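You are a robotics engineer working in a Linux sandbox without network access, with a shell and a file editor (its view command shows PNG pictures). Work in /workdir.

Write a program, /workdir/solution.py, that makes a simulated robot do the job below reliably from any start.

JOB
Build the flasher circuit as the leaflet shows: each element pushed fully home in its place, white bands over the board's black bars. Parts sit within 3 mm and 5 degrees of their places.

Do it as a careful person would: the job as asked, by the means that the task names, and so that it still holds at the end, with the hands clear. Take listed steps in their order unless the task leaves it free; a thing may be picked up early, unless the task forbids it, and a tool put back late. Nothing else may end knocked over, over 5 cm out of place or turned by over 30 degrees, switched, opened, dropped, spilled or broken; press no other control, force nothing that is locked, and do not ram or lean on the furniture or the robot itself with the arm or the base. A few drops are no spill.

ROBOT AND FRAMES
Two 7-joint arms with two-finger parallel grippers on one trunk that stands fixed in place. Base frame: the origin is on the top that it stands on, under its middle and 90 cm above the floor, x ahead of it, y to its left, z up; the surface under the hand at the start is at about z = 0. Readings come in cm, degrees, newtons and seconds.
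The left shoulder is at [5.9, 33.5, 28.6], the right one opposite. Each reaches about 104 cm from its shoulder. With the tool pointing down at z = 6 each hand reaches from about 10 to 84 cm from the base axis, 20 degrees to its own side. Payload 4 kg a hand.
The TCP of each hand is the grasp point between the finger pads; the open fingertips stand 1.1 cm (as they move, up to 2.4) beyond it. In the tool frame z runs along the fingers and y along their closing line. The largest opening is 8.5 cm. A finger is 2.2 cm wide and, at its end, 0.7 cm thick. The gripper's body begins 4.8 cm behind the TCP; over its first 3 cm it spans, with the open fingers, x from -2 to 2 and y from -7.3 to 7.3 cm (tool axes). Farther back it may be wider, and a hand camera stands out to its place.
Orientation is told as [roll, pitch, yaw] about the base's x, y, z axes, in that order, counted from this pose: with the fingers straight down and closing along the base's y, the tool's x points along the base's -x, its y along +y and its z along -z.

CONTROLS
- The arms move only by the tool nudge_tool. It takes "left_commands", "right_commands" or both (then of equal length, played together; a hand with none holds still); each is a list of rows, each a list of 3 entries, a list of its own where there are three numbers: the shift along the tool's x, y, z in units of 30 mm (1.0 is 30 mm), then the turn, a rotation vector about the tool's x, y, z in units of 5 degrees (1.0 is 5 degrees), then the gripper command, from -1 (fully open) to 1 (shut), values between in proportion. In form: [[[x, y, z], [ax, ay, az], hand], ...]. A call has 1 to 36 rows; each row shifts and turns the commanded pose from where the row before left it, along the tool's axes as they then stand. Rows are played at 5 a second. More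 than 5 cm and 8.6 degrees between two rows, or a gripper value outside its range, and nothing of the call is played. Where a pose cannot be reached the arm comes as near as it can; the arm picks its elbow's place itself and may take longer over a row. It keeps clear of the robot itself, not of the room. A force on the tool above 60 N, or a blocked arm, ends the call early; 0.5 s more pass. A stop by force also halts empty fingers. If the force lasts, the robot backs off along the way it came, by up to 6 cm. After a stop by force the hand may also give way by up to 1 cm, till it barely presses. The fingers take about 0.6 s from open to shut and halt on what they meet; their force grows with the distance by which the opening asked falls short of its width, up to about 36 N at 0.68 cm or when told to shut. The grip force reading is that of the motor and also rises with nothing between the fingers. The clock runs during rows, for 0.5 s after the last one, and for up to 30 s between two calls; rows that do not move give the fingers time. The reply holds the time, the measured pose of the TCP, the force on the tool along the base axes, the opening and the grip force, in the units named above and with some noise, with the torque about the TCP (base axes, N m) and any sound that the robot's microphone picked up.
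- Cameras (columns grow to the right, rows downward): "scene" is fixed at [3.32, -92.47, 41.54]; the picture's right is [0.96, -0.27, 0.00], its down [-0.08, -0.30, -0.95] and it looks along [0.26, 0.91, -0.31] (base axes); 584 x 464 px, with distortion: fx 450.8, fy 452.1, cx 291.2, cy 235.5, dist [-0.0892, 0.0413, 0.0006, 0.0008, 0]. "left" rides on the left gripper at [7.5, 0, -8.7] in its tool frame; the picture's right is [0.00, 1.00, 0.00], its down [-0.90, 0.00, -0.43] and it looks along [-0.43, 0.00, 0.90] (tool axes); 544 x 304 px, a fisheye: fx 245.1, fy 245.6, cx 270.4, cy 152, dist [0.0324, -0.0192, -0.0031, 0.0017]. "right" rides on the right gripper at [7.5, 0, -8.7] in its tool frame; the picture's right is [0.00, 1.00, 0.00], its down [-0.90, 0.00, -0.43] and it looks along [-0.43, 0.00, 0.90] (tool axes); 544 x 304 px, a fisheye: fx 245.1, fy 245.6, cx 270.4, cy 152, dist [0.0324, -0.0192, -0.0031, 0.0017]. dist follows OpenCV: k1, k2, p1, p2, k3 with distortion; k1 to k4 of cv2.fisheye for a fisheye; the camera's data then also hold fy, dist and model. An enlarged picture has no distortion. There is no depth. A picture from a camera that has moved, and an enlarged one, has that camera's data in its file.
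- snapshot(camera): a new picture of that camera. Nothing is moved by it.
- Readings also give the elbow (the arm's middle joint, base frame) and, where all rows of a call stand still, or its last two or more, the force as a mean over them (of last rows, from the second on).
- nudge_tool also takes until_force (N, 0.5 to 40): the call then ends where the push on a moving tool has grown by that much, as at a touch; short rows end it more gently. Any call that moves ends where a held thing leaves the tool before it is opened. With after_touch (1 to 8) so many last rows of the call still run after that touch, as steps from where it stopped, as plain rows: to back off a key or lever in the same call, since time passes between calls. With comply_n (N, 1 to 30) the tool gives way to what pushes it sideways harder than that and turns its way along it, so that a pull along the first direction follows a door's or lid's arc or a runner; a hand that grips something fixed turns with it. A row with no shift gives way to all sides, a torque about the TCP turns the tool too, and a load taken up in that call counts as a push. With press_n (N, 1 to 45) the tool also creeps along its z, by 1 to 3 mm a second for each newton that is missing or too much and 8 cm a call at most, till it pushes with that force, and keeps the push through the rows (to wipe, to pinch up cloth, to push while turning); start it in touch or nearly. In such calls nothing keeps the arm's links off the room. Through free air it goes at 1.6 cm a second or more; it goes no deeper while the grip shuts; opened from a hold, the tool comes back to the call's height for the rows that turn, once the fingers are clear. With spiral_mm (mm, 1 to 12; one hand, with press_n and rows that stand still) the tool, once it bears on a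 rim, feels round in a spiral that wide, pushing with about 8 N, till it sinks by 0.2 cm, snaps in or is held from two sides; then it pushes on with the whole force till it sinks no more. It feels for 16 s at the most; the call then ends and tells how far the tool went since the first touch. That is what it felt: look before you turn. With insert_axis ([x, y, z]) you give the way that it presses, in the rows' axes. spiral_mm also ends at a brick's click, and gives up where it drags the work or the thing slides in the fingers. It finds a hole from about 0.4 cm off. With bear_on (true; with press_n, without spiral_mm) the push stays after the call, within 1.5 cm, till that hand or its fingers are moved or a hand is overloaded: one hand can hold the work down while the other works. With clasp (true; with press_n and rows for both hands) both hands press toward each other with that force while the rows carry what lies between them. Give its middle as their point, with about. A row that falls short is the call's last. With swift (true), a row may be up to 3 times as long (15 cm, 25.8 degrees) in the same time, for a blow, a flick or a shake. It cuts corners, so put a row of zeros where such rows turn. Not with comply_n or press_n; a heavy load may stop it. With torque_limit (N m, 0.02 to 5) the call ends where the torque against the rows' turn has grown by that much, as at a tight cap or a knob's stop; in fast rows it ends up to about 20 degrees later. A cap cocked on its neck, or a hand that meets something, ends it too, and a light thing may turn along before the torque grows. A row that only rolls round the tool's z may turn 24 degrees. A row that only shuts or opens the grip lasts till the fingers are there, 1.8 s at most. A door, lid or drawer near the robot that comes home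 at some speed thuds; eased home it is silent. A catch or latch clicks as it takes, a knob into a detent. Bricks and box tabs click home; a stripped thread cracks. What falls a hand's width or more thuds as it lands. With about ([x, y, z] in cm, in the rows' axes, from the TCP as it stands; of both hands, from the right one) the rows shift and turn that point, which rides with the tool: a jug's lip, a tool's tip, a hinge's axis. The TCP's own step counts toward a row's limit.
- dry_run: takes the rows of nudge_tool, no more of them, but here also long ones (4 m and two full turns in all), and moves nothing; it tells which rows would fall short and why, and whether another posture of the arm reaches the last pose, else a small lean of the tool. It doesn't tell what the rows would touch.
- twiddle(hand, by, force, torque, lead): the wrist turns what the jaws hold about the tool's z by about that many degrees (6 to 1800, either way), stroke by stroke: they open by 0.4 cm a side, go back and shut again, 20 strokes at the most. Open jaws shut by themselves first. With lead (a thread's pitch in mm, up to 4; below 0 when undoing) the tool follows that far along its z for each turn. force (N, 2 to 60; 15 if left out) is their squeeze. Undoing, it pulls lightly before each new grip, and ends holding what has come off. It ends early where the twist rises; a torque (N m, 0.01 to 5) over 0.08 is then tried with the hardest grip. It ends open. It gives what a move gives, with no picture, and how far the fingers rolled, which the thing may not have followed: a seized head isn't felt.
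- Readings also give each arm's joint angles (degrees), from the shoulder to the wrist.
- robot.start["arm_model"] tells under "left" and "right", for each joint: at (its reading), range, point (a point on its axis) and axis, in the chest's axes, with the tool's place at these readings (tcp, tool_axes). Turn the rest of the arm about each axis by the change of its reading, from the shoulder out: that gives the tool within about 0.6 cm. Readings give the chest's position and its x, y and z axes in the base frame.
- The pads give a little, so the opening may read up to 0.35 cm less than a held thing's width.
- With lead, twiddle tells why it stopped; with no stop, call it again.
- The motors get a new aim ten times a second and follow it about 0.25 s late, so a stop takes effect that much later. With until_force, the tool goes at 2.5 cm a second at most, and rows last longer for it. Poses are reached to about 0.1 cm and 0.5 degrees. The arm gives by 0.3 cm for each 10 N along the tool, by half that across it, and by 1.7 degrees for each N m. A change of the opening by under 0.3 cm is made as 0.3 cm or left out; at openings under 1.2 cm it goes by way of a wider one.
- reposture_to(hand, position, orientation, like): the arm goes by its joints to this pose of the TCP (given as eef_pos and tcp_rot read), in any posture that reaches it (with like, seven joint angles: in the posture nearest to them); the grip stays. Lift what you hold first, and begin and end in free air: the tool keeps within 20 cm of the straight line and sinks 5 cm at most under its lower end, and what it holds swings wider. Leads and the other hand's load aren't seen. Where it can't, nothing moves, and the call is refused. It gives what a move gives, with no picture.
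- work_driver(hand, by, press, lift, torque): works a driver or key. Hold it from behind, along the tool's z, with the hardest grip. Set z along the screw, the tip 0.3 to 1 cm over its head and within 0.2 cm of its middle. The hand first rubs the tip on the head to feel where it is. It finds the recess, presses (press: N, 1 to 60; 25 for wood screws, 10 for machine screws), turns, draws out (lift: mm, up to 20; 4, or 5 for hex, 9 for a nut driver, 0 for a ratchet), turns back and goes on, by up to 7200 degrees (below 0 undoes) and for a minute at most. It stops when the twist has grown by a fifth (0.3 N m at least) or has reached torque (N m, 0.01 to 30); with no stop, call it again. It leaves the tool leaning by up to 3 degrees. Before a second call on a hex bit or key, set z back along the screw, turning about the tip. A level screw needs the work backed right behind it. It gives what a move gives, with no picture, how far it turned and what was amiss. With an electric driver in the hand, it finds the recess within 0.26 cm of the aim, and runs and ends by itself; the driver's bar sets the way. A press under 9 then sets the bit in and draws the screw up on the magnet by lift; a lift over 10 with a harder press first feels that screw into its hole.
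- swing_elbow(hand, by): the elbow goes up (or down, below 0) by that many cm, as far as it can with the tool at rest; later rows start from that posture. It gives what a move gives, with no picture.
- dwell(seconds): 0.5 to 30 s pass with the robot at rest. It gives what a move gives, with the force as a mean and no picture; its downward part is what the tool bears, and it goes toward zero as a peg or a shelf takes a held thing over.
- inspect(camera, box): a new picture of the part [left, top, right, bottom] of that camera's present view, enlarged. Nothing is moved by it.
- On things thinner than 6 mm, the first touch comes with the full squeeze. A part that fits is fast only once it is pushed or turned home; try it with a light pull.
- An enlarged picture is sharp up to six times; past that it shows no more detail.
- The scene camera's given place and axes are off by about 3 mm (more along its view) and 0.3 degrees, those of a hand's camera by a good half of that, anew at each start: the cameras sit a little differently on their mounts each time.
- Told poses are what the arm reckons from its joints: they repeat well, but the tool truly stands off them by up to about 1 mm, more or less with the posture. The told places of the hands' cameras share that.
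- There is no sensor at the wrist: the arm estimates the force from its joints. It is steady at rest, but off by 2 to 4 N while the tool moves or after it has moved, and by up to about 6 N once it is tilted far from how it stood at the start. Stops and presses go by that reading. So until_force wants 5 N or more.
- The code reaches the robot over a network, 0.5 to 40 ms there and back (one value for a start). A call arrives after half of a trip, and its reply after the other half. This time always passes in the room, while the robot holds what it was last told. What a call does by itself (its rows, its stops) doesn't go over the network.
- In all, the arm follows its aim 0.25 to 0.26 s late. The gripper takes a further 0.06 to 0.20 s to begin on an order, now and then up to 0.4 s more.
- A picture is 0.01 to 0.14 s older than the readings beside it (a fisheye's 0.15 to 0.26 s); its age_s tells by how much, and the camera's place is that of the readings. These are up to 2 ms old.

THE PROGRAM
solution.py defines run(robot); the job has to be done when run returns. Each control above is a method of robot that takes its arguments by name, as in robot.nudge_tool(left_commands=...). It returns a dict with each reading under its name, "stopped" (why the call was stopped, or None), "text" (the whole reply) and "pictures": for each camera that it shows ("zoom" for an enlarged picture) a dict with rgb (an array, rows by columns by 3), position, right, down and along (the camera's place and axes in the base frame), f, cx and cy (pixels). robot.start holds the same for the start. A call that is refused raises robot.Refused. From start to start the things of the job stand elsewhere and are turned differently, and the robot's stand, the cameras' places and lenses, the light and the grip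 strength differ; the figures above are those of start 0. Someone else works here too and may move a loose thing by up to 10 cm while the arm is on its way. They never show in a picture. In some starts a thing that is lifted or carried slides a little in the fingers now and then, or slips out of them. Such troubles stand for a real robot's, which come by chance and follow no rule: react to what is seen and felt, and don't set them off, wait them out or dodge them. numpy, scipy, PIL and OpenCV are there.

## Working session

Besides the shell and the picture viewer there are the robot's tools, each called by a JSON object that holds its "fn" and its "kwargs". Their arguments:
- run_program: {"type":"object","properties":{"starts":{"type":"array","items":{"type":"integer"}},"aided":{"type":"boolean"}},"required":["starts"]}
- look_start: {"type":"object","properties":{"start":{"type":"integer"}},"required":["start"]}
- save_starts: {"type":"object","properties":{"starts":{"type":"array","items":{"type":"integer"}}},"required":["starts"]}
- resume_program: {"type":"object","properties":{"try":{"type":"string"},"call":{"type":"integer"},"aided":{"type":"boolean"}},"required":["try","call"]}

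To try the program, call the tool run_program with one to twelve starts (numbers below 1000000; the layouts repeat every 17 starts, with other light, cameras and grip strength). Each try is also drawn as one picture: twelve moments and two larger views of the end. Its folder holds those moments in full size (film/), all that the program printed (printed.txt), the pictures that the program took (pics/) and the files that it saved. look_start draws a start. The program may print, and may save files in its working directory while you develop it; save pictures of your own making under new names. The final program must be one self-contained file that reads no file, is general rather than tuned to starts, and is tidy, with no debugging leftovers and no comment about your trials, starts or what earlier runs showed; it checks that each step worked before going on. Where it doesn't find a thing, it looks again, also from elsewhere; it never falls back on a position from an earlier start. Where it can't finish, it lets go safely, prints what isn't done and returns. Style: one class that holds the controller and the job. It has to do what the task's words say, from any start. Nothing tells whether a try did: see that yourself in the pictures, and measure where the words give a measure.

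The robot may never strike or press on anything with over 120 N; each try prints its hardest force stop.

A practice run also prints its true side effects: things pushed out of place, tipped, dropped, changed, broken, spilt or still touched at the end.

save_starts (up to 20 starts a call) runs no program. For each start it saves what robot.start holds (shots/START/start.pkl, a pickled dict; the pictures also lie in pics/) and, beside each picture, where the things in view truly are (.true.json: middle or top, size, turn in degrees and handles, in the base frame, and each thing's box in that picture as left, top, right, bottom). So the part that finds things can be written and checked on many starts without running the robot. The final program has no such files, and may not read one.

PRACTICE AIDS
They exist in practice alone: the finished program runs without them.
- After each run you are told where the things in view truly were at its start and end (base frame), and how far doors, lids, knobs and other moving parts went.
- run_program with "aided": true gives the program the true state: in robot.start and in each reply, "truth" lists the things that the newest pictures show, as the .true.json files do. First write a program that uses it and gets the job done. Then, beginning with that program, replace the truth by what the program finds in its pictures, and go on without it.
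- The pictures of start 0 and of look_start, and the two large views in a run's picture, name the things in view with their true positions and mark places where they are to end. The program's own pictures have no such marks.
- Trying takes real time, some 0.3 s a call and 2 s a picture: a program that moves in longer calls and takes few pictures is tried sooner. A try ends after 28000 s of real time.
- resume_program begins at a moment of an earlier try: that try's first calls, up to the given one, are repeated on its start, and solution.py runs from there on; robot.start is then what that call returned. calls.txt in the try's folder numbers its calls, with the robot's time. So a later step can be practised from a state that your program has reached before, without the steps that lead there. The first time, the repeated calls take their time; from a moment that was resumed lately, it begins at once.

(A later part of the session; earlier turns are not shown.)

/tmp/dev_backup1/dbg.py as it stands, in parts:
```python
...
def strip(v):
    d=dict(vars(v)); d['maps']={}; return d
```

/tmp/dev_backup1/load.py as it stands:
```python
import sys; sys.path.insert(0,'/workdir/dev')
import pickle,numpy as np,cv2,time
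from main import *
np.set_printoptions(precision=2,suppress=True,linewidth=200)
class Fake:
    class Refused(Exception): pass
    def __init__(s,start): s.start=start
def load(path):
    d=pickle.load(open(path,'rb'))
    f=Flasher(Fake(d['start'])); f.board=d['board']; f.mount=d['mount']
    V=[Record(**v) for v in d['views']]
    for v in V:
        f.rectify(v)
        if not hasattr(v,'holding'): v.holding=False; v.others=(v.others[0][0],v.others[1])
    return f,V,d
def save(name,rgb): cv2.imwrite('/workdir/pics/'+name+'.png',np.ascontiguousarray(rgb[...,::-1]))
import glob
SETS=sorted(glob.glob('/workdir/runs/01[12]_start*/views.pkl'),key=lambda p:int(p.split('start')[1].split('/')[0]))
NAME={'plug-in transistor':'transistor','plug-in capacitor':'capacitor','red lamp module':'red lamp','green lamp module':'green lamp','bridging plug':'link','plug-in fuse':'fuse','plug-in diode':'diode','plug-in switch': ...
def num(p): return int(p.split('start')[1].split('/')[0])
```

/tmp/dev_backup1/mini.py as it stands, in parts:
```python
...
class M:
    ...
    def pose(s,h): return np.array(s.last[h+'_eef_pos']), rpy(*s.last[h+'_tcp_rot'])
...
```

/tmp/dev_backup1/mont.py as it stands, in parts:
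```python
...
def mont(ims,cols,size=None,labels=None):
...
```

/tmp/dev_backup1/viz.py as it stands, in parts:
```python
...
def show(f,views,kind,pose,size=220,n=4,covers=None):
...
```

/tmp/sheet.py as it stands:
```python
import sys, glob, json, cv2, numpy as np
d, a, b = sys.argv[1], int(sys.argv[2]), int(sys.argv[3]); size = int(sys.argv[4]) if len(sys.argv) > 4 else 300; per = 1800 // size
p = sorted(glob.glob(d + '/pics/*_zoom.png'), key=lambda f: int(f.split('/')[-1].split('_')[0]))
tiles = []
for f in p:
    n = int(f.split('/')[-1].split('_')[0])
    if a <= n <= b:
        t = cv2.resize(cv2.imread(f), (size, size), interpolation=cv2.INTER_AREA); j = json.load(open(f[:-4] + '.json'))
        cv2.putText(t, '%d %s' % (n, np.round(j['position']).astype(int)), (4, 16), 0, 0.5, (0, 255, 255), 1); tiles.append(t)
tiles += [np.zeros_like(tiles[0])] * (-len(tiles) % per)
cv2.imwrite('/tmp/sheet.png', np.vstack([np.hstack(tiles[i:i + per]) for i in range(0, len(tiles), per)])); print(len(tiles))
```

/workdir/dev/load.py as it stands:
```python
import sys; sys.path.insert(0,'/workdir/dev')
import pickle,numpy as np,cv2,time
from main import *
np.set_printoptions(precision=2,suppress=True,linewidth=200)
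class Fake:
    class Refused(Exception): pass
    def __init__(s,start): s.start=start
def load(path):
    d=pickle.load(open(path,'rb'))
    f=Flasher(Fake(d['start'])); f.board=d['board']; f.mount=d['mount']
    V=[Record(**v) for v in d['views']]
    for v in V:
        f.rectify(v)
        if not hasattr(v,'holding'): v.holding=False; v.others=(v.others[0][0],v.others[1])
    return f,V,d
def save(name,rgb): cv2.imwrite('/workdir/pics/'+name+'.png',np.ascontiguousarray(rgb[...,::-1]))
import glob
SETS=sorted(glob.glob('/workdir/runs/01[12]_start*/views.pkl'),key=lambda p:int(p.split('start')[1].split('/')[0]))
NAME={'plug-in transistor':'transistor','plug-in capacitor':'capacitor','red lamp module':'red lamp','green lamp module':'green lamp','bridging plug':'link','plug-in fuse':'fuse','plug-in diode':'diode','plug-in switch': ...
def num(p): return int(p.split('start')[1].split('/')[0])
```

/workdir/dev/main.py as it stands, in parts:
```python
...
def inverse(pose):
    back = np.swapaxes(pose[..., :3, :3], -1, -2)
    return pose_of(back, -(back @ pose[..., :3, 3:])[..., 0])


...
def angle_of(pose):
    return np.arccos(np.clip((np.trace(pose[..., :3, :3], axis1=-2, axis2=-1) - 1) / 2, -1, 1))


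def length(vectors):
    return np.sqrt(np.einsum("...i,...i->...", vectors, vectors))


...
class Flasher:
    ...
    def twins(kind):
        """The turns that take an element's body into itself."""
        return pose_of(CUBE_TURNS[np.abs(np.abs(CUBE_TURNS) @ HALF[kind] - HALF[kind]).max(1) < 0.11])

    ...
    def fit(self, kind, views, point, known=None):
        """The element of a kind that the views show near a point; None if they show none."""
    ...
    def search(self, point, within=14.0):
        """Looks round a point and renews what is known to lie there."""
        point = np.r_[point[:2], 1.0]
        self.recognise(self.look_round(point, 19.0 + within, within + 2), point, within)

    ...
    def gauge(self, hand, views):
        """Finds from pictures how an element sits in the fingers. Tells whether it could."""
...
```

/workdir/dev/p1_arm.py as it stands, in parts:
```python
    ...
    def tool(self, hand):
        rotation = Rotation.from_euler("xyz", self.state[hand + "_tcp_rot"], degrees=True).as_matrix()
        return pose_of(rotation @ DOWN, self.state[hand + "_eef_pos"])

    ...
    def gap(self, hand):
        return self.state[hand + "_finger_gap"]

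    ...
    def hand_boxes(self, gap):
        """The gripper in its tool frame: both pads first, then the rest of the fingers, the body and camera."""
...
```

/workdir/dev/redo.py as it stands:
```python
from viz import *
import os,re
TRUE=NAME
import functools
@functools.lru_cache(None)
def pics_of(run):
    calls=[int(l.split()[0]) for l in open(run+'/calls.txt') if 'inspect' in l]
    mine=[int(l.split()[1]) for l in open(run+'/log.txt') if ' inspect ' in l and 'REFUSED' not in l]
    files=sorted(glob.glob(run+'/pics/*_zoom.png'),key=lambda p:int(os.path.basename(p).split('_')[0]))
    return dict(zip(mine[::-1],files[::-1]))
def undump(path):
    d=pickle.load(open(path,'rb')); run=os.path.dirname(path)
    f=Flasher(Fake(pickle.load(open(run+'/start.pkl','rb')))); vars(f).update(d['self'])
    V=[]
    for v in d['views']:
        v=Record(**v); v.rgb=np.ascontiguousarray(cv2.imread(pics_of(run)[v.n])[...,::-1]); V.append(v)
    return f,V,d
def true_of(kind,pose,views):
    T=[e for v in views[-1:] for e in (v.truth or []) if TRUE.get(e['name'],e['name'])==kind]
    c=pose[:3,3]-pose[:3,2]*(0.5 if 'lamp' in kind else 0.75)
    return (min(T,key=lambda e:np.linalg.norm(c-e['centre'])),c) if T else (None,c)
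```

{"fn": "resume_program", "kwargs": {"try": "022_start888009", "call": 674, "aided": true}}

```text
start 888009: the program ran to its end; ended at 1232 s after 78 calls; force stops 0; side effects: none; picture: runs/026_start888009/film.png
truly, at the start (base frame, cm): plug-in transistor middle [19.6, 39.7, 2.0], turned 76.0 degrees; plug-in transistor middle [49.6, 13.8, 2.0], turned 128.0 degrees; plug-in capacitor middle [34.6, 49.9, 0.9], turned 172.0 degrees; plug-in capacitor middle [10.8, 12.0, 0.9], turned -108.0 degrees; yellow resistor middle [12.3, 23.1, 0.9], turned -124.0 degrees; yellow resistor middle [55.0, -13.2, 0.9], turned -68.0 degrees; blue resistor middle [48.8, 46.5, 0.9], turned -90.0 degrees; blue resistor middle [13.5, -9.0, 0.9], turned -160.0 degrees; red lamp module middle [48.9, 21.1, 0.9], turned -126.0 degrees; green lamp module middle [49.2, -2.5, 0.9], turned 50.0 degrees; bridging plug middle [41.1, -17.2, 0.9], turned -155.0 degrees; bridging plug middle [37.7, -3.8, 1.4], turned 0.0 degrees; bridging plug middle [19.4, 8.0, 0.9], turned 145.0 degrees; plug-in fuse middle [18.9, 26.8, 0.9], turned 75.0 degrees; plug-in diode middle [48.4, 4.1, 0.9], turned -89.0 degrees; plug-in switch middle [48.8, 30.0, 0.9], turned 82.0 degrees
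truly, at the end (base frame, cm): plug-in transistor middle [29.7, 1.3, 3.0], turned -90.0 degrees; plug-in transistor middle [29.7, 21.5, 3.0], turned -90.0 degrees; plug-in capacitor middle [33.9, 16.4, 3.0], turned -90.0 degrees; plug-in capacitor middle [33.9, 4.4, 3.0], turned 90.0 degrees; yellow resistor middle [36.7, 20.5, 3.0], turned 180.0 degrees; yellow resistor middle [36.7, 0.3, 3.0], turned 180.0 degrees; blue resistor middle [41.1, 12.6, 3.0], turned 180.0 degrees; blue resistor middle [41.1, 8.2, 3.0], turned 180.0 degrees; red lamp module middle [41.1, 20.5, 3.3], turned 180.0 degrees; green lamp module middle [41.1, 0.3, 3.3], turned 180.0 degrees; bridging plug middle [30.5, 12.6, 2.7], turned 0.0 degrees; bridging plug middle [30.5, 8.2, 2.7], turned 0.0 degrees; bridging plug middle [8.8, -2.6, 1.8], turned 53.0 degrees; plug-in fuse middle [18.9, 26.8, 0.9], turned 75.0 degrees; plug-in diode middle [48.4, 4.1, 0.9], turned -89.0 degrees; plug-in switch middle [48.8, 30.0, 0.9], turned 82.0 degrees
d), s.aim[hand], s.robot.n; r = super().play(hand, poses, rest, **o)
                                                            ~~~~~~~~~~~~^^^^^^^^^^^^^^^^^^^^^^^^
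  File "solution.py", line 408, in play
    self.state = self.robot.nudge_tool(**{hand + "_commands": rows[first:first + 36]}, **options)
                 ~~~~~~~~~~~~~~~~~~~~~^^^^^^^^^^^^^^^^^^^^^^^^^^^^^^^^^^^^^^^^^^^^^^^^^^^^^^^^^^^
  File "solution.py", line 2032, in call
    if r.get('time', 0) > LIMIT: raise RuntimeError('time limit')
                                 ^^^^^^^^^^^^^^^^^^^^^^^^^^^^^^^^
RuntimeError: time limit
```

```bash
cd /workdir/runs/026_start888009; grep "^@" log.txt | cut -c1-220; ls; ls pics | head -40
```

```text
@ 750 t1113 recognise [12. -2.  1.] 16 link [ 8.3 -3.2  1.8] m0.78 err [ 0.03 -0.    0.  ] tilt 90/90
@ 752 t1120 FILL 12 link cpu 1
@ 752 t1120 plan [ 8.33 -3.17  1.8 ] right move cost 5.6 open 4.8 lean 15
@ 763 t1134 recognise [ 8.33 -3.17  1.  ] 16 link [ 8.3 -3.2  1.8] m0.72 err [ 0.02 -0.01  0.  ] tilt 90/90
@ 763 t1134 refresh False 757 link m 0.78 top 0.78 turn 1.00 level 1 err [ 0.03 -0.    0.  ] tilt 90/90
@ 764 t1138 FILL 12 link cpu 3
@ 764 t1138 plan [ 8.34 -3.19  1.8 ] right move cost 5.6 open 4.8 lean 15
@ 775 t1152 recognise [ 8.34 -3.19  1.  ] 16 link [ 8.4 -3.2  1.8] m0.74 err [ 0.06 -0.03  0.  ] tilt 90/90
@ 775 t1152 refresh False 769 link m 0.72 top 0.60 turn 1.00 level 1 err [ 0.02 -0.01  0.  ] tilt 90/90
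@ 776 t1156 FILL 12 link cpu 4
@ 776 t1156 plan [ 8.37 -3.2   1.8 ] left move cost 5.6 open 4.8 lean 15
@ 788 t1178 recognise [ 8.37 -3.2   1.  ] 16 link [ 8.3 -3.1  1.8] m0.73 err [0.03 0.02 0.  ] tilt 90/90
@ 788 t1178 refresh False 781 link m 0.74 top 0.44 turn 1.00 level 1 err [ 0.06 -0.03  0.  ] tilt 90/90
@ 791 t1187 FILL 12 link cpu 5
@ 791 t1187 plan [ 8.33 -3.15  1.8 ] right move cost 5.6 open 4.8 lean 15
@ 802 t1200 recognise [ 8.33 -3.15  1.  ] 16 link [ 8.4 -3.2  1.8] m0.75 err [ 0.05 -0.02  0.  ] tilt 90/90
@ 802 t1200 refresh False 796 link m 0.73 top 0.78 turn 1.00 level 1 err [0.03 0.02 0.  ] tilt 90/90
@ 803 t1204 FILL 12 link cpu 6
@ 803 t1204 plan [ 8.36 -3.18  1.8 ] right move cost 5.6 open 4.8 lean 15
@ 814 t1219 recognise [ 8.36 -3.18  1.  ] 16 link [ 8.3 -3.2  1.8] m0.75 err [0.03 0.01 0.  ] tilt 90/90
@ 814 t1219 refresh False 808 link m 0.75 top 0.47 turn 1.00 level 1 err [ 0.05 -0.02  0.  ] tilt 90/90
@ 815 t1223 FILL 12 link cpu 8
@ 815 t1223 plan [ 8.34 -3.16  1.8 ] right move cost 5.6 open 4.8 lean 15
calls.txt
fill_0752.pkl
fill_0764.pkl
fill_0776.pkl
fill_0791.pkl
fill_0803.pkl
fill_0815.pkl
film
film.png
log.txt
pics
plays.pkl
printed.txt
recognise_0750.pkl
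recognise_0763.pkl
recognise_0775.pkl
recognise_0788.pkl
recognise_0802.pkl
recognise_0814.pkl
refresh_0757.pkl
refresh_0769.pkl
refresh_0781.pkl
refresh_0796.pkl
refresh_0808.pkl
refresh_0820.pkl
solution.py
734_zoom.json
734_zoom.png
736_zoom.json
736_zoom.png
738_zoom.json
738_zoom.png
743_zoom.json
743_zoom.png
745_zoom.json
745_zoom.png
747_zoom.json
747_zoom.png
749_zoom.json
749_zoom.png
751_zoom.json
751_zoom.png
755_zoom.json
755_zoom.png
757_zoom.json
757_zoom.png
759_zoom.json
759_zoom.png
761_zoom.json
761_zoom.png
763_zoom.json
763_zoom.png
768_zoom.json
768_zoom.png
770_zoom.json
770_zoom.png
773_zoom.json
773_zoom.png
775_zoom.json
775_zoom.png
777_zoom.json
777_zoom.png
783_zoom.json
783_zoom.png
785_zoom.json
785_zoom.png
```

```bash
cd /workdir/dev; cat viz.py; cat > t30.py <<'E'
from redo import *
import sys
for path in sorted(glob.glob('/workdir/runs/026_start888009/refresh_*.pkl')):
    f,V,d=undump(path); part=f.parts[d['part']]
    for name in ('link','switch'):
        p=f.fit(name,V,part.pose[:3,3],part)
        print(path[-8:-4],[v.hand for v in V],name, p and ('m %.2f'%p.merit, p.pose[:3,3].round(2), p.level, p.stereo, round(p.top_sure,2)), part.pose[:3,3].round(2))
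E
python3 t30.py; python3 /tmp/sheet.py /workdir/runs/026_start888009 734 770 260
```

```text
from load import *
from mont import mont
EDG=[(a,b) for a in range(8) for b in range(a) if bin(a^b).count('1')==1]
def wire(f,v,im,kind,pose,col=(0,255,0)):
    c=f.project(v,carry(pose,corners_of(HALF[kind])))
    for a,b in EDG: cv2.line(im,tuple(np.int32(c[a]*16)),tuple(np.int32(c[b]*16)),col,1,cv2.LINE_AA,4)
    if kind in PINS:
        for x,y in PINS[kind]:
            c=f.project(v,carry(pose,np.array([[x,y,-HALF[kind][2]],[x,y,-HALF[kind][2]-1.5]])))
            cv2.line(im,tuple(np.int32(c[0]*16)),tuple(np.int32(c[1]*16)),(255,0,255),1,cv2.LINE_AA,4)
        if kind in BANDED: cv2.circle(im,tuple(np.int32(f.project(v,carry(pose,np.array([[1.55,0,1.25]])))[0])),3,(255,0,0),-1)
def show(f,views,kind,pose,size=220,n=4,covers=None):
    pt=pose[:3,3]
    if covers is None: covers=[b for b in f.room()[1:] if distance_to([b],pt)>0.3]
    out=[]
    for p in f.patches(views,kind,pt,covers,detail=30,most=n):
        a,b,l=np.moveaxis(p.tones,-1,0); g=l-(a+b)/3
        rgb=np.clip(230*np.exp(np.stack([g+a,g,g+b],-1)*0.8),0,255)*(0.5+0.5*p.free[...,None])
        k=size/max(rgb.shape[:2]); q=Record(**vars(p)); q.f=p.f*k; q.middle=(p.middle+0.5)*k-0.5
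        for src in (rgb,np.dstack([p.image[...,3]*255]*3)):
            im=cv2.resize(np.uint8(src),None,fx=k,fy=k); wire(f,q,im,kind,pose); out.append(im)
    return out
def scene(p):
    f,V,d=load(p); s=pickle.load(open(p.replace('views','scene'),'rb')); f.__dict__.update(s); return f,V,d
18Traceback (most recent call last):
  File "/workdir/dev/t30.py", line 4, in <module>
    f,V,d=undump(path); part=f.parts[d['part']]
          ~~~~~~^^^^^^
  File "/workdir/dev/redo.py", line 13, in undump
    f=Flasher(Fake(pickle.load(open(run+'/start.pkl','rb')))); vars(f).update(d['self'])
                               ~~~~^^^^^^^^^^^^^^^^^^^^^^^
FileNotFoundError: [Errno 2] No such file or directory: '/workdir/runs/026_start888009/start.pkl'
```

View /tmp/sheet.png

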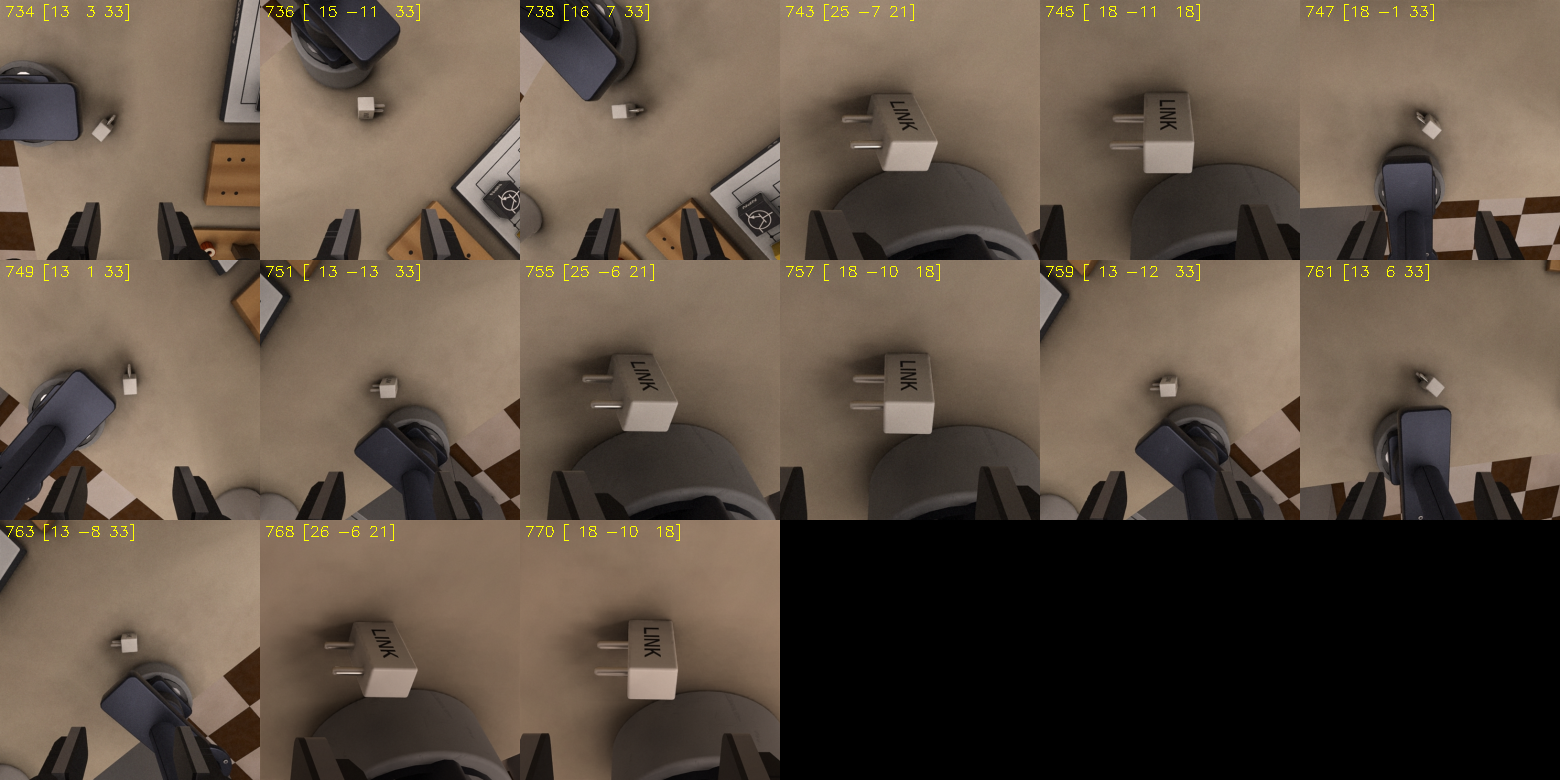

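```bash
cd /workdir/dev; cp ../runs/023_start888009/start.pkl ../runs/026_start888009/; python3 t30.py
```

```text
0757 ['right', 'right'] link ('m 0.57', array([ 8.4 , -3.09,  1.8 ]), True, np.True_, np.float64(0.56)) [ 8.33 -3.17  1.8 ]
0757 ['right', 'right'] switch ('m 0.35', array([ 8.19, -3.29,  1.8 ]), True, np.True_, np.float64(0.69)) [ 8.33 -3.17  1.8 ]
0769 ['right', 'right'] link ('m 0.55', array([ 8.41, -3.12,  1.8 ]), True, np.True_, np.float64(0.56)) [ 8.34 -3.19  1.8 ]
0769 ['right', 'right'] switch ('m 0.35', array([ 8.19, -3.31,  1.8 ]), True, np.True_, np.float64(0.68)) [ 8.34 -3.19  1.8 ]
0781 ['left', 'left'] link ('m 0.55', array([ 8.49, -3.01,  1.8 ]), True, np.True_, np.float64(0.56)) [ 8.37 -3.2   1.8 ]
0781 ['left', 'left'] switch ('m 0.34', array([ 8.27, -3.19,  1.8 ]), True, np.True_, np.float64(0.69)) [ 8.37 -3.2   1.8 ]
0796 ['right', 'right'] link ('m 0.55', array([ 8.37, -3.14,  1.8 ]), True, np.True_, np.float64(0.56)) [ 8.33 -3.15  1.8 ]
0796 ['right', 'right'] switch ('m 0.32', array([ 8.22, -3.34,  1.8 ]), True, np.True_, np.float64(0.69)) [ 8.33 -3.15  1.8 ]
0808 ['right', 'right'] link ('m 0.56', array([ 8.39, -3.11,  1.8 ]), True, np.True_, np.float64(0.56)) [ 8.36 -3.18  1.8 ]
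0808 ['right', 'right'] switch ('m 0.34', array([ 8.2 , -3.33,  1.8 ]), True, np.True_, np.float64(0.71)) [ 8.36 -3.18  1.8 ]
0820 ['right', 'right'] link ('m 0.56', array([ 8.37, -3.13,  1.8 ]), True, np.True_, np.float64(0.56)) [ 8.34 -3.16  1.8 ]
0820 ['right', 'right'] switch ('m 0.31', array([ 8.23, -3.37,  1.8 ]), True, np.True_, np.float64(0.69)) [ 8.34 -3.16  1.8 ]
```

```bash
cd /workdir/dev; cat > t31.py <<'E'
from redo import *
import sys
for log in sorted(glob.glob('/workdir/runs/0*_start*/log.txt')):
    run=os.path.dirname(log)
    if int(os.path.basename(run)[:3])<8: continue
    for l in open(log):
        if 'refresh False' in l:
            n=int(l.split()[5]); path=run+'/refresh_%04d.pkl'%n
            if not os.path.exists(path): print('nodump',run,l.strip()); continue
            try: f,V,d=undump(path)
            except Exception as e: print('ERR',path,repr(e)[:80]); continue
            part=f.parts[d['part']]
            if not V: print(os.path.basename(run),n,'no views'); continue
            try: p=f.fit(part.kind,V,part.pose[:3,3],part)
            except Exception as e: print('ERR',path,repr(e)[:80]); continue
            e,c=true_of(part.kind,part.pose,V)
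            print(os.path.basename(run),n,part.kind,'was m%.2f'%part.merit, part.pose[:3,3].round(1),'now',p and 'm%.2f moved %.2f ang %.2f'%(p.merit,length(p.pose[:3,3]-part.pose[:3,3]),angle_of(inverse(part.pose)@p.pose@f.twins(part.kind)).min()),'| truth off',e and np.round(length(c-np.array(e['centre'])),1))
E
python3 t31.py 2>&1 | cut -c1-170 | tail -120
```

```text
013_start36 1172 capacitor was m0.97 [ 16.8 -13.6   0.8] now m-0.00 moved 1.65 ang 1.17 | truth off 6.4
013_start44 2072 link was m0.58 [39.  -0.8  2.5] now m0.40 moved 0.67 ang 0.08 | truth off 14.1
013_start44 2313 switch was m0.55 [37.   0.4  2.8] now m0.52 moved 1.71 ang 1.50 | truth off 11.8
013_start44 2325 switch was m0.55 [37.   0.6  3.3] now m0.56 moved 2.99 ang 1.70 | truth off 12.0
014_start34 154 transistor was m1.23 [42.6 24.4  2.8] now m0.09 moved 1.47 ang 1.60 | truth off 7.4
014_start38 382 yellow resistor was m0.93 [60.6 23.   0.8] now m-0.02 moved 1.42 ang 1.91 | truth off 8.5
014_start40 361 capacitor was m0.96 [50.2 13.1  0.8] now m0.07 moved 1.18 ang 0.10 | truth off 5.3
014_start42 1047 switch was m0.64 [26.1 -1.7  3.3] now m0.55 moved 0.78 ang 0.41 | truth off 0.6
014_start42 1105 switch was m0.83 [26.4 -2.9  2.7] now m0.64 moved 0.11 ang 0.19 | truth off 0.2
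014_start42 1166 switch was m0.82 [26.3 -2.8  2.6] now m0.74 moved 0.27 ang 0.10 | truth off 0.2
014_start43 544 green lamp was m0.97 [16.7 15.   0.8] now m-0.02 moved 1.20 ang 1.82 | truth off 7.6
015_start52 113 transistor was m1.29 [57.7 22.2  2.8] now m-0.01 moved 1.96 ang 1.57 | truth off 8.2
015_start56 140 transistor was m1.25 [ 56.3 -16.7   2.8] now m0.06 moved 0.60 ang 0.05 | truth off 5.9
015_start58 321 yellow resistor was m0.86 [16.7 17.4  0.8] now m-0.00 moved 1.08 ang 1.57 | truth off 10.0
015_start60 267 capacitor was m0.94 [15.   3.6  0.8] now m0.02 moved 1.00 ang 2.09 | truth off 6.8
015_start63 209 capacitor was m0.97 [15.5 12.5  0.8] now m-0.01 moved 1.73 ang 1.57 | truth off 9.4
015_start66 518 red lamp was m0.90 [29.2 29.9  0.8] now m-0.00 moved 1.17 ang 1.97 | truth off 8.9
019_start39 186 capacitor was m0.90 [39.7 39.9  0.8] now m0.05 moved 1.14 ang 1.55 | truth off 5.7
019_start52 412 blue resistor was m0.99 [14.9 -2.2  0.8] now m-0.01 moved 1.65 ang 1.63 | truth off 8.4
019_start56 246 capacitor was m0.90 [39.6 39.7  0.8] now m0.05 moved 1.39 ang 1.42 | truth off 6.8
019_start77 200 capacitor was m0.95 [ 50.3 -20.6   0.8] now m0.28 moved 2.50 ang 1.62 | truth off 2.9
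023_start888009 299 yellow resistor was m0.98 [11.7 23.4  0.8] now m0.05 moved 0.60 ang 1.14 | truth off 6.0
026_start888009 757 link was m0.78 [ 8.3 -3.2  1.8] now m0.57 moved 0.10 ang 0.04 | truth off 0.0
026_start888009 769 link was m0.72 [ 8.3 -3.2  1.8] now m0.55 moved 0.10 ang 0.05 | truth off 0.0
026_start888009 781 link was m0.74 [ 8.4 -3.2  1.8] now m0.55 moved 0.22 ang 0.03 | truth off 0.1
026_start888009 796 link was m0.73 [ 8.3 -3.1  1.8] now m0.55 moved 0.04 ang 0.03 | truth off 0.0
026_start888009 808 link was m0.75 [ 8.4 -3.2  1.8] now m0.56 moved 0.08 ang 0.04 | truth off 0.1
```

```bash
cd /workdir/runs; cat > /tmp/g.py <<'E'
import glob,re,os,numpy as np
for log in sorted(glob.glob('/workdir/runs/0*_start*/log.txt')):
    if int(log.split('/')[-2][:3])<14: continue
    kind=''
    for l in open(log):
        if ' FILL ' in l: kind=' '.join(l.split()[4:-2])
        if ' gauge True' in l:
            m=re.search(r'moved \[(.*?)\] \[(.*?)\]',l); r=np.array(m.group(2).split(),float); t=np.array(m.group(1).split(),float)
            a=np.linalg.norm(r); a=min(a,abs(a-180),abs(a-90) if 'trans' in kind or 'link' in kind else 999)
            if a>8: print(log.split('/')[-2],kind,'|',l.strip()[:190])
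E
python3 /tmp/g.py | wc -l;  python3 /tmp/g.py | tail -60; grep -c "gauge True 2" 0*/log.txt | awk -F: '{s+=$2} END {print s}'
```

```text
15
014_start37 8 green lamp | @ 726 t1309 gauge True 2 m 0.86 top 0.85 turn 1.70 moved [ 0.12 -0.02 -0.47] [-19.1  -0.2   0.1] err [ 0.02 -0.12  0.06] tilt 64/65
014_start39 10 link | @ 542 t997 gauge True 2 m 0.74 top 0.54 turn 1.00 moved [ 0.29 -0.02  0.01] [15.8  0.1  0.3] err [-0.04  0.02 -0.09] tilt 36/37
014_start40 9 red lamp | @ 871 t1569 gauge True 2 m 0.80 top 0.89 turn 1.78 moved [0.3  0.06 0.37] [-12.1   0.   -0. ] err [ 0.06 -0.09  0.14] tilt 33/32
014_start48 10 link | @ 772 t1313 gauge True 2 m 0.56 top 0.49 turn 1.00 moved [ 0.4  -0.07 -0.25] [-16.2  -0.2  -0.3] err [-0.06  0.13  0.05] tilt 61/63
014_start49 1 transistor | @ 116 t211 gauge True 2 m 0.85 top 0.68 turn 0.54 moved [0.12 0.14 0.01] [  0.1 -12.3  -0.4] err [ 0.12  0.27 -0.18] tilt 33/44
014_start49 6 blue resistor | @ 525 t969 gauge True 2 m 0.83 top 0.55 turn 1.00 moved [ 0.15  0.02 -0.13] [-13.1   0.1  -0.3] err [-0.06 -0.1   0.  ] tilt 58/59
015_start38 3 capacitor | @ 239 t409 gauge True 2 m 0.84 top 0.74 turn 1.69 moved [ 0.18  0.04 -0.12] [14.8 -0.1  0.7] err [ 0.02 -0.09  0.03] tilt 60/60
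015_start56 12 link | @ 705 t1288 gauge True 2 m 0.61 top 0.36 turn 1.00 moved [ 0.42  0.   -0.19] [19.5 -0.2  0.4] err [ 0.04 -0.08  0.09] tilt 33/34
015_start57 3 capacitor | @ 219 t380 gauge True 2 m 0.69 top 0.78 turn 1.30 moved [-0.24  0.01  0.6 ] [-0.1 19.1  0.4] err [-0.04 -0.08 -0.47] tilt 19/2
015_start65 10 link | @ 622 t1092 gauge True 2 m 0.58 top 0.00 turn 1.00 moved [ 0.08  0.04 -0.23] [40.2  0.  -0.3] err [-0.06 -1.4  -0.15] tilt 85/98
015_start66 10 link | @ 621 t1131 gauge True 2 m 0.58 top 0.32 turn 1.00 moved [ 0.32 -0.05  0.12] [-23.5   0.2  -0.5] err [-0.1   0.11 -0.05] tilt 29/33
019_start39 10 link | @ 548 t935 gauge True 2 m 0.62 top 0.37 turn 1.00 moved [ 0.26 -0.04 -0.12] [19.   0.   0.4] err [-0.07 -0.11 -0.06] tilt 34/34
019_start56 10 link | @ 634 t1097 gauge True 2 m 0.57 top 0.31 turn 1.00 moved [ 0.42  0.07 -0.15] [19.7 -0.4  0.1] err [ 0.11 -0.    0.09] tilt 33/34
019_start73 10 link | @ 551 t952 gauge True 2 m 0.61 top 0.37 turn 1.00 moved [ 0.4  -0.04 -0.11] [21.3 -0.3  0.3] err [-0.08  0.01  0.19] tilt 31/32
023_start888009 10 link | @ 554 t920 gauge True 2 m 0.46 top 0.04 turn 1.00 moved [ 0.69 -0.01 -0.24] [-161.5   -0.2   -0.1] err [ 0.06 -0.84 -0.15] tilt 109/92
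703
```

```bash
cd /workdir/dev; cat mont.py; grep -n "def blot" -A12 p2_board.py; grep -n "def obstacles" -A14 p1_arm.py p2_board.py; grep -n "def in_sight" -A10 p2_board.py; cat > t32.py <<'E'
from redo import *
f,V,d=undump('/workdir/runs/015_start57/gauge_0219.pkl'); hand=d['hand']; p=f.held[hand]; b=p.in_hand.copy()
cov=[(f.tool(hand) @ box, half) for box, half in f.hand_boxes(f.gap(hand))[:8]]
ims=show(f,V,p.kind,f.tool(hand)@b,size=330,covers=cov)
f.gauge(hand,V); print(p.merit,(inverse(b)@p.in_hand).round(2))
ims+=show(f,V,p.kind,f.tool(hand)@p.in_hand,size=330,covers=cov)
mont(ims,4,'/tmp/o.png')
E
python3 t32.py
```

```text
import sys,cv2,numpy as np
def mont(ims,cols,size=None,labels=None):
    if size: ims=[cv2.resize(i,(size,int(size*i.shape[0]/i.shape[1])),interpolation=cv2.INTER_AREA if size<i.shape[1] else cv2.INTER_CUBIC) for i in ims]
    H=max(i.shape[0] for i in ims); W=max(i.shape[1] for i in ims)
    rows=(len(ims)+cols-1)//cols
    out=np.zeros((rows*H,cols*W,3),np.uint8)
    for k,i in enumerate(ims):
        i=np.ascontiguousarray(i).copy()
        if labels: cv2.putText(i,str(labels[k]),(3,14),0,0.45,(0,255,255),1)
        out[k//cols*H:k//cols*H+i.shape[0],k%cols*W:k%cols*W+i.shape[1]]=i
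    return out
if __name__=='__main__':
    out,cols,size=sys.argv[1],int(sys.argv[2]),int(sys.argv[3])
    fs=sys.argv[4:]
    cv2.imwrite(out,mont([cv2.imread(f) for f in fs],cols,size or None,[f.split('/')[-1][:-4] for f in fs]))
56:    def blot(self, view, image, corners):
57-        """Paints out what a convex thing covers in a picture."""
58-        if ((corners - view.eye) @ view.pose[:3, 2]).min() > 0.5:
59-            outline = np.clip(self.project(view, corners), -4000, 4000).round().astype(np.int32)
60-            cv2.fillConvexPoly(image, cv2.convexHull(outline), 0)
61-
62-    def free_of_robot(self, view):
63-        """The part of a picture that shows neither the other arm nor, unless they hold something, the fingers."""
64-        if "free" not in view.maps:
65-            free = np.pad(np.ones(np.subtract(view.rgb.shape[:2], 4), np.uint8), 2)
66-            for pose, half in [] if view.holding else self.hand_boxes(view.gap)[:-3]:
67-                self.blot(view, free, carry(view.tool @ pose, corners_of(half + 0.04)))
68-            for middle, radius in zip(*view.others):
p1_arm.py:159:    def obstacles(self, near=None, within=20.0, without=None):
p1_arm.py-160-        """The room and the elements that lie in it, or those of them that come near a point."""
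p1_arm.py-161-        boxes = self.room()
p1_arm.py-162-        for part in self.parts:
p1_arm.py-163-            if part is not without:
p1_arm.py-164-                boxes += self.part_boxes(part.kind, part.pose)
p1_arm.py-165-        return boxes if near is None else [box for box in boxes if distance_to([box], near) < within]
p1_arm.py-166-
p1_arm.py-167-    def clearance(self, hand, angles, arm_only=False):
p1_arm.py-168-        """For each posture, how far the arm keeps from the room, from itself and from the other arm.
p1_arm.py-169-
p1_arm.py-170-        With the wrist's roll near its end the arm may swing its elbow, which is then given more room.
p1_arm.py-171-        """
p1_arm.py-172-        angles = np.atleast_2d(angles)
p1_arm.py-173-        middles, radii = self.spheres(hand, angles)
76:    def in_sight(self, view, points, border=3):
77-        """Whether points lie in a picture and are not behind the robot."""
78-        pixels = self.project(view, points)
79-        inside = ((pixels > border) & (pixels < np.array(view.rgb.shape[1::-1]) - 1 - border)).all(-1)
80-        return inside & (sample(self.free_of_robot(view), pixels) > 0)
81-
82-    @staticmethod
83-    def grey(view):
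84-        if "grey" not in view.maps:
85-            view.maps["grey"] = cv2.GaussianBlur(view.rgb.astype(np.float32).mean(2), (0, 0), 0.7)
86-        return view.maps["grey"]
0.6867816584133332 [[ 0.95 -0.01  0.33  0.24]
 [ 0.01  1.    0.    0.01]
 [-0.33 -0.    0.95 -0.6 ]
 [ 0.    0.    0.    1.  ]]Traceback (most recent call last):
  File "/workdir/dev/t32.py", line 7, in <module>
    mont(ims,4,'/tmp/o.png')
    ~~~~^^^^^^^^^^^^^^^^^^^^
  File "/workdir/dev/mont.py", line 3, in mont
    if size: ims=[cv2.resize(i,(size,int(size*i.shape[0]/i.shape[1])),interpolation=cv2.INTER_AREA if size<i.shape[1] else cv2.INTER_CUBIC) for i in ims]
                                         ~~~~~~~~~~~~~~~^~~~~~~~~~~
TypeError: unsupported operand type(s) for /: 'str' and 'int'
```

```bash
cd /workdir/dev; sed -i "s|mont(ims,4,'/tmp/o.png')|cv2.imwrite('/tmp/o.png',mont(ims,4)[...,::-1])|" t32.py; python3 t32.py
```

```text
0.6867816584133332 [[ 0.95 -0.01  0.33  0.24]
 [ 0.01  1.    0.    0.01]
 [-0.33 -0.    0.95 -0.6 ]
 [ 0.    0.    0.    1.  ]]
```

View /tmp/o.png

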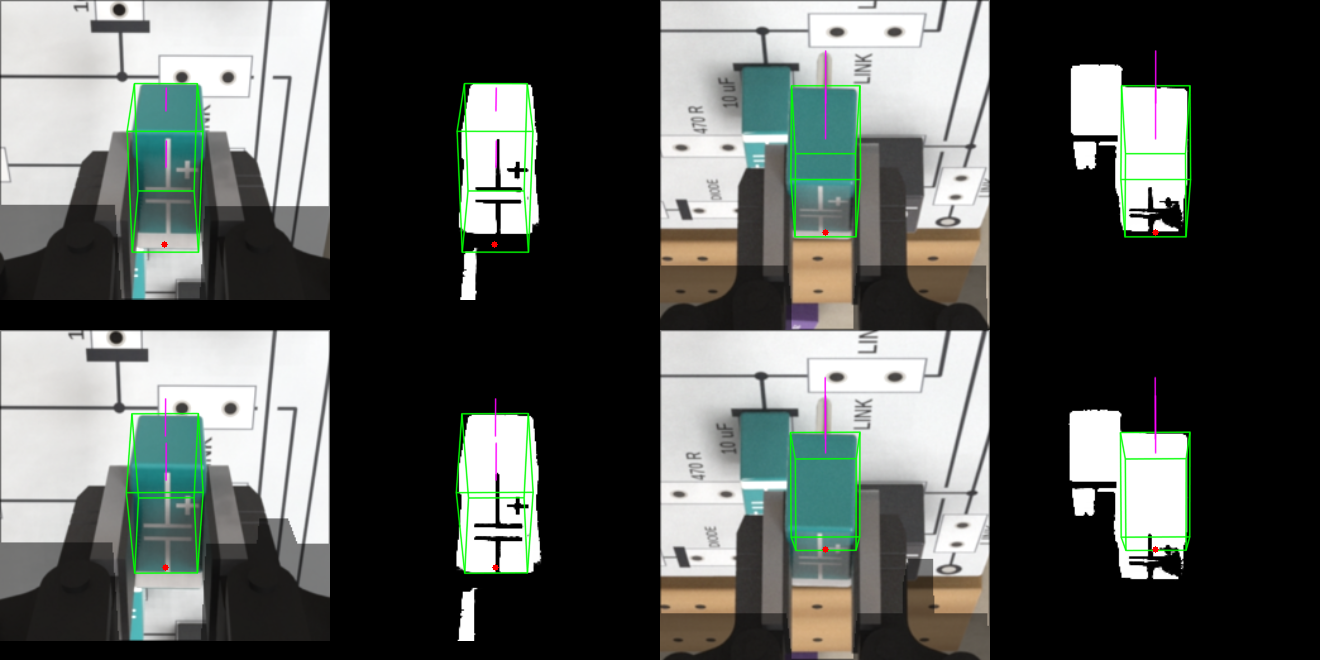

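```bash
cd /workdir; tail -3 runs/022_start51007/calls.txt; cat runs/022_start51007/printed.txt; cat > solution.py <<'E'
def run(robot):
    r = robot.snapshot(camera="scene")
    for e in r.get("truth", []):
        if "capacitor" in e["name"]:
            print(e)
E
N=$(tail -1 runs/022_start51007/calls.txt | cut -d' ' -f1); echo $N
```

```text
745 1263.1 s nudge_tool
746 1263.1 s inspect
747 1267.2 s nudge_tool
747
```

{"fn": "resume_program", "kwargs": {"try": "022_start51007", "call": 747, "aided": true}}

```text
start 51007: the program ran to its end; ended at 1267 s after 1 calls; force stops 0; side effects: none; picture: runs/027_start51007/film.png
truly, at the start (base frame, cm): plug-in transistor middle [23.2, 28.5, 2.0], turned -68.0 degrees; plug-in transistor middle [45.5, -32.3, 2.5], turned 0.0 degrees; plug-in capacitor middle [54.4, 24.6, 0.9], turned 106.0 degrees; plug-in capacitor middle [17.2, -33.3, 0.9], turned 143.0 degrees; yellow resistor middle [19.7, 21.8, 0.9], turned 13.0 degrees; yellow resistor middle [19.6, -5.7, 0.9], turned 27.0 degrees; blue resistor middle [49.0, -4.3, 0.9], turned 83.0 degrees; blue resistor middle [37.1, -37.2, 0.9], turned -2.0 degrees; red lamp module middle [12.5, 9.4, 0.9], turned -151.0 degrees; green lamp module middle [49.7, -20.4, 0.9], turned 65.0 degrees; bridging plug middle [11.4, -11.4, 0.9], turned 52.0 degrees; bridging plug middle [54.9, -33.9, 0.9], turned 28.0 degrees; bridging plug middle [37.6, 27.4, 0.9], turned -49.0 degrees; plug-in fuse middle [13.3, -5.3, 0.9], turned 95.0 degrees; plug-in diode middle [49.7, -12.8, 0.9], turned 19.0 degrees; plug-in switch middle [17.1, 1.4, 0.9], turned -64.0 degrees
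truly, at the end (base frame, cm): plug-in transistor middle [29.7, 1.5, 3.0], turned -90.0 degrees; plug-in transistor middle [29.7, -18.7, 3.0], turned -90.0 degrees; plug-in capacitor middle [33.9, -3.7, 3.1], turned -90.0 degrees; plug-in capacitor middle [33.9, -15.6, 3.0], turned 90.0 degrees; yellow resistor middle [36.7, -19.7, 3.0], turned 0.0 degrees; yellow resistor middle [36.7, 0.5, 3.0], turned 180.0 degrees; blue resistor middle [41.1, -7.4, 3.0], turned 0.0 degrees; blue resistor middle [41.1, -11.8, 3.0], turned 0.0 degrees; red lamp module middle [41.1, 0.5, 3.3], turned 180.0 degrees; green lamp module middle [41.1, -19.7, 3.3], turned 180.0 degrees; bridging plug middle [30.5, -11.8, 2.7], turned 180.0 degrees; bridging plug middle [25.9, 4.3, 2.7], turned 90.0 degrees; bridging plug middle [30.5, -7.4, 2.7], turned 180.0 degrees; plug-in fuse middle [32.3, 6.7, 3.0], turned 180.0 degrees; plug-in diode middle [36.7, 6.7, 3.0], turned 0.0 degrees; plug-in switch middle [41.1, 6.7, 3.0], turned 0.0 degrees
{'name': 'plug-in capacitor', 'centre': [33.9, -3.7, 3.1], 'size': [3.6, 1.7, 4.0], 'yaw': -90.0, 'tilt': 2, 'foot_top_z': [1.0, 5.1]}
{'name': 'plug-in capacitor', 'centre': [33.9, -15.6, 3.0], 'size': [3.6, 1.7, 4.0], 'yaw': 90.0, 'tilt': 0, 'foot_top_z': [1.0, 5.0]}
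```

```bash
cd /workdir/runs; awk 'NR>=120 && NR<=240 {printf "%s %s %s; ", $1,$2,substr($4,1,3)}' 022_start51007/calls.txt; echo; grep -n "^@" 023_start51007/log.txt | sed -n 18,42p | cut -c1-150; grep -n "def play" -A32 ../dev/p1_arm.py
```

```text
120 206.6 nud; 121 207.4 nud; 122 208.4 nud; 123 210.8 nud; 124 212.9 nud; 125 215.0 nud; 126 216.8 nud; 127 217.8 nud; 128 218.7 nud; 129 219.8 nud; 130 219.8 ins; 131 223.0 nud; 132 224.2 nud; 133 227.0 nud; 134 227.0 ins; 135 228.5 nud; 136 228.5 ins; 137 229.4 nud; 138 230.5 nud; 139 232.8 nud; 140 234.4 nud; 141 236.1 nud; 142 237.2 nud; 143 238.3 nud; 144 243.6 rep; 145 248.8 rep; 146 249.9 nud; 147 253.3 nud; 148 253.3 ins; 149 253.3 ins; 150 254.8 nud; 151 255.7 nud; 152 257.6 nud; 153 258.7 nud; 154 259.8 nud; 155 261.3 nud; 156 265.4 nud; 157 270.3 nud; 158 270.3 ins; 159 271.2 nud; 160 272.9 nud; 161 273.9 nud; 162 274.8 nud; 163 276.6 nud; 164 278.7 nud; 165 281.2 nud; 166 283.3 nud; 167 284.6 nud; 168 285.5 nud; 169 286.6 nud; 170 287.7 nud; 171 287.7 ins; 172 291.7 nud; 173 292.7 nud; 174 297.2 nud; 175 297.2 ins; 176 298.8 nud; 177 298.8 ins; 178 299.8 nud; 179 300.9 nud; 180 301.8 nud; 181 304.1 nud; 182 305.7 nud; 183 307.4 nud; 184 308.5 nud; 185 310.3 nud; 186 311.0 nud; 187 313.7 nud; 188 314.6 nud; 189 316.1 nud; 190 317.2 nud; 191 321.5 nud; 192 325.1 nud; 193 325.1 ins; 194 327.5 nud; 195 327.5 ins; 196 330.2 nud; 197 330.2 ins; 198 334.6 nud; 199 335.9 nud; 200 340.2 nud; 201 340.2 ins; 202 341.7 nud; 203 341.7 ins; 204 342.6 nud; 205 343.7 nud; 206 344.6 nud; 207 346.9 nud; 208 348.5 nud; 209 350.2 nud; 210 351.3 nud; 211 352.4 nud; 212 356.7 rep; 213 360.9 rep; 214 365.1 rep; 215 369.4 rep; 216 370.5 nud; 217 373.8 nud; 218 373.8 ins; 219 373.9 ins; 220 375.4 nud; 221 376.2 nud; 222 378.0 nud; 223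 379.1 nud; 224 380.2 nud; 225 381.7 nud; 226 385.8 nud; 227 390.3 nud; 228 390.3 ins; 229 391.3 nud; 230 393.0 nud; 231 395.3 nud; 232 397.4 nud; 233 399.6 nud; 234 400.9 nud; 235 401.8 nud; 236 402.9 nud; 237 404.0 nud; 238 404.0 ins; 239 407.6 rep; 240 408.7 nud; 
133:@ 115 t195 grab True 3.59
136:@ 117 t198 gauge True 1 m 1.20 top 0.80 turn 1.26 moved [-0.12 -0.    0.08] [-0.  -0.6 -0. ] err [-0.17  0.01 -0.08] tilt 1/0
137:@ 117 t198 socket [ 0.   -0.04 -0.  ]
144:@ 123 t207 feel_in True  h 0.42
150:@ 128 t214 plug_in True True
152:@ 129 t214 socket None
153:@ 129 t214 judge home m 0.95 h 0.07 turn 1.17 err [-0.14 -0.01  0.  ] tilt 0/0
156:@ 131 t219 FILL 2 capacitor cpu 21
157:@ 131 t219 plan [55.2  24.75  0.85] left pass cost 1.1 open 5.0 lean 0
163:@ 136 t224 refresh True 136 capacitor m 0.90 top 0.78 turn 0.46 level 1 err [ 0.03 -0.01 -0.05] tilt 90/90
164:@ 136 t224 plan [55.15 24.79  0.85] left pass cost 1.0 open 5.0 lean 0
172:@ 143 t234 grab True 3.59
180:@ 150 t250 gauge True 2 m 0.82 top 0.30 turn 0.87 moved [ 0.05  0.01 -0.22] [ 3.   0.2 -0.1] err [0.   0.08 0.21] tilt 48/45
187:@ 156 t261 hand_over True
190:@ 158 t266 gauge True 1 m 0.85 top 0.81 turn 2.19 moved [0.01 0.05 0.05] [-0.  -1.  -0.1] err [-0.1  -0.14  0.04] tilt 1/1
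191:@ 158 t266 socket [-0.13 -0.05 -0.  ]
198:@ 164 t275 feel_in True  h 0.49
204:@ 169 t281 plug_in True True
206:@ 170 t281 socket [-0.12 -0.03 -0.  ]
207:@ 170 t281 judge home m 0.95 h 0.18 turn 2.32 err [-0.06 -0.03  0.  ] tilt 0/0
209:@ 171 t285 FILL 3 capacitor cpu 22
210:@ 171 t285 plan [ 17.37 -32.7    0.85] left move cost 5.1 open 5.0 lean 15
216:@ 176 t292 refresh True 176 capacitor m 0.95 top 0.68 turn 1.44 level 1 err [-0.11 -0.15 -0.05] tilt 90/90
217:@ 176 t292 plan [ 17.54 -32.85   0.85] left move cost 4.9 open 5.0 lean 15
225:@ 183 t302 grab True 3.59
191:    def play(self, hand, poses, rest=0, **options):
192-        """Rows through the poses, then some that stand still. Tells whether the call ran to its end."""
193-        rows, last = [], self.aim[hand]
194-        for pose in poses:
195-            for step in between(last, pose, 4.9, np.radians(8.5)):
196-                move = inverse(last) @ step
197-                spin = Rotation.from_matrix(move[:3, :3]).as_rotvec(degrees=True)
198-                rows.append([(move[:3, 3] / 3).tolist(), (spin / 5).tolist(), self.grip[hand]])
199-                last = step
200-        rows += [[[0, 0, 0], [0, 0, 0], self.grip[hand]]] * rest
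201-        for first in range(0, len(rows), 36):
202-            self.state = self.robot.nudge_tool(**{hand + "_commands": rows[first:first + 36]}, **options)
203-            self.snaps += "snap" in self.state["text"]
204-            if self.state["stopped"]:
205-                break
206-        miss = inverse(last) @ self.tool(hand)
207-        astray = 0.0 if length(self.force(hand)) > 12 else max(length(miss[:3, 3]), 15 * angle_of(miss))
208-        self.aim[hand] = self.tool(hand) if self.state["stopped"] or astray > 0.45 else last
209-        return not self.state["stopped"] and astray < 1.0
210-
211-    def line(self, hand, goal, step=4.5, **options):
212-        return self.play(hand, between(self.aim[hand], goal, step), **options)
213-
214-    def settle(self, hand, goal, within=0.04, rounds=3):
215-        """Small corrections until the measured pose is the goal."""
216-        for _ in range(rounds):
217-            miss = inverse(self.tool(hand)) @ goal
218-            if length(miss[:3, 3]) < within and angle_of(miss) < 0.005:
219-                break
220-            self.play(hand, [self.aim[hand] @ miss], rest=1)
221-
222-    def set_gap(self, hand, gap):
223-        """Opens the fingers to a width; a width of zero shuts them on whatever is there."""
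```

```bash
cd /workdir; cat > solution.py <<'E'
def run(robot):
    print(" | ".join(l for l in robot.start["text"].split("\n") if not l.startswith(("left_", "chest")) and "joint" not in l))
    r = robot.snapshot(camera="scene")
    for e in r.get("truth", []):
        if "capacitor" in e["name"]:
            print(e)
E
```

```text
(no output)
```

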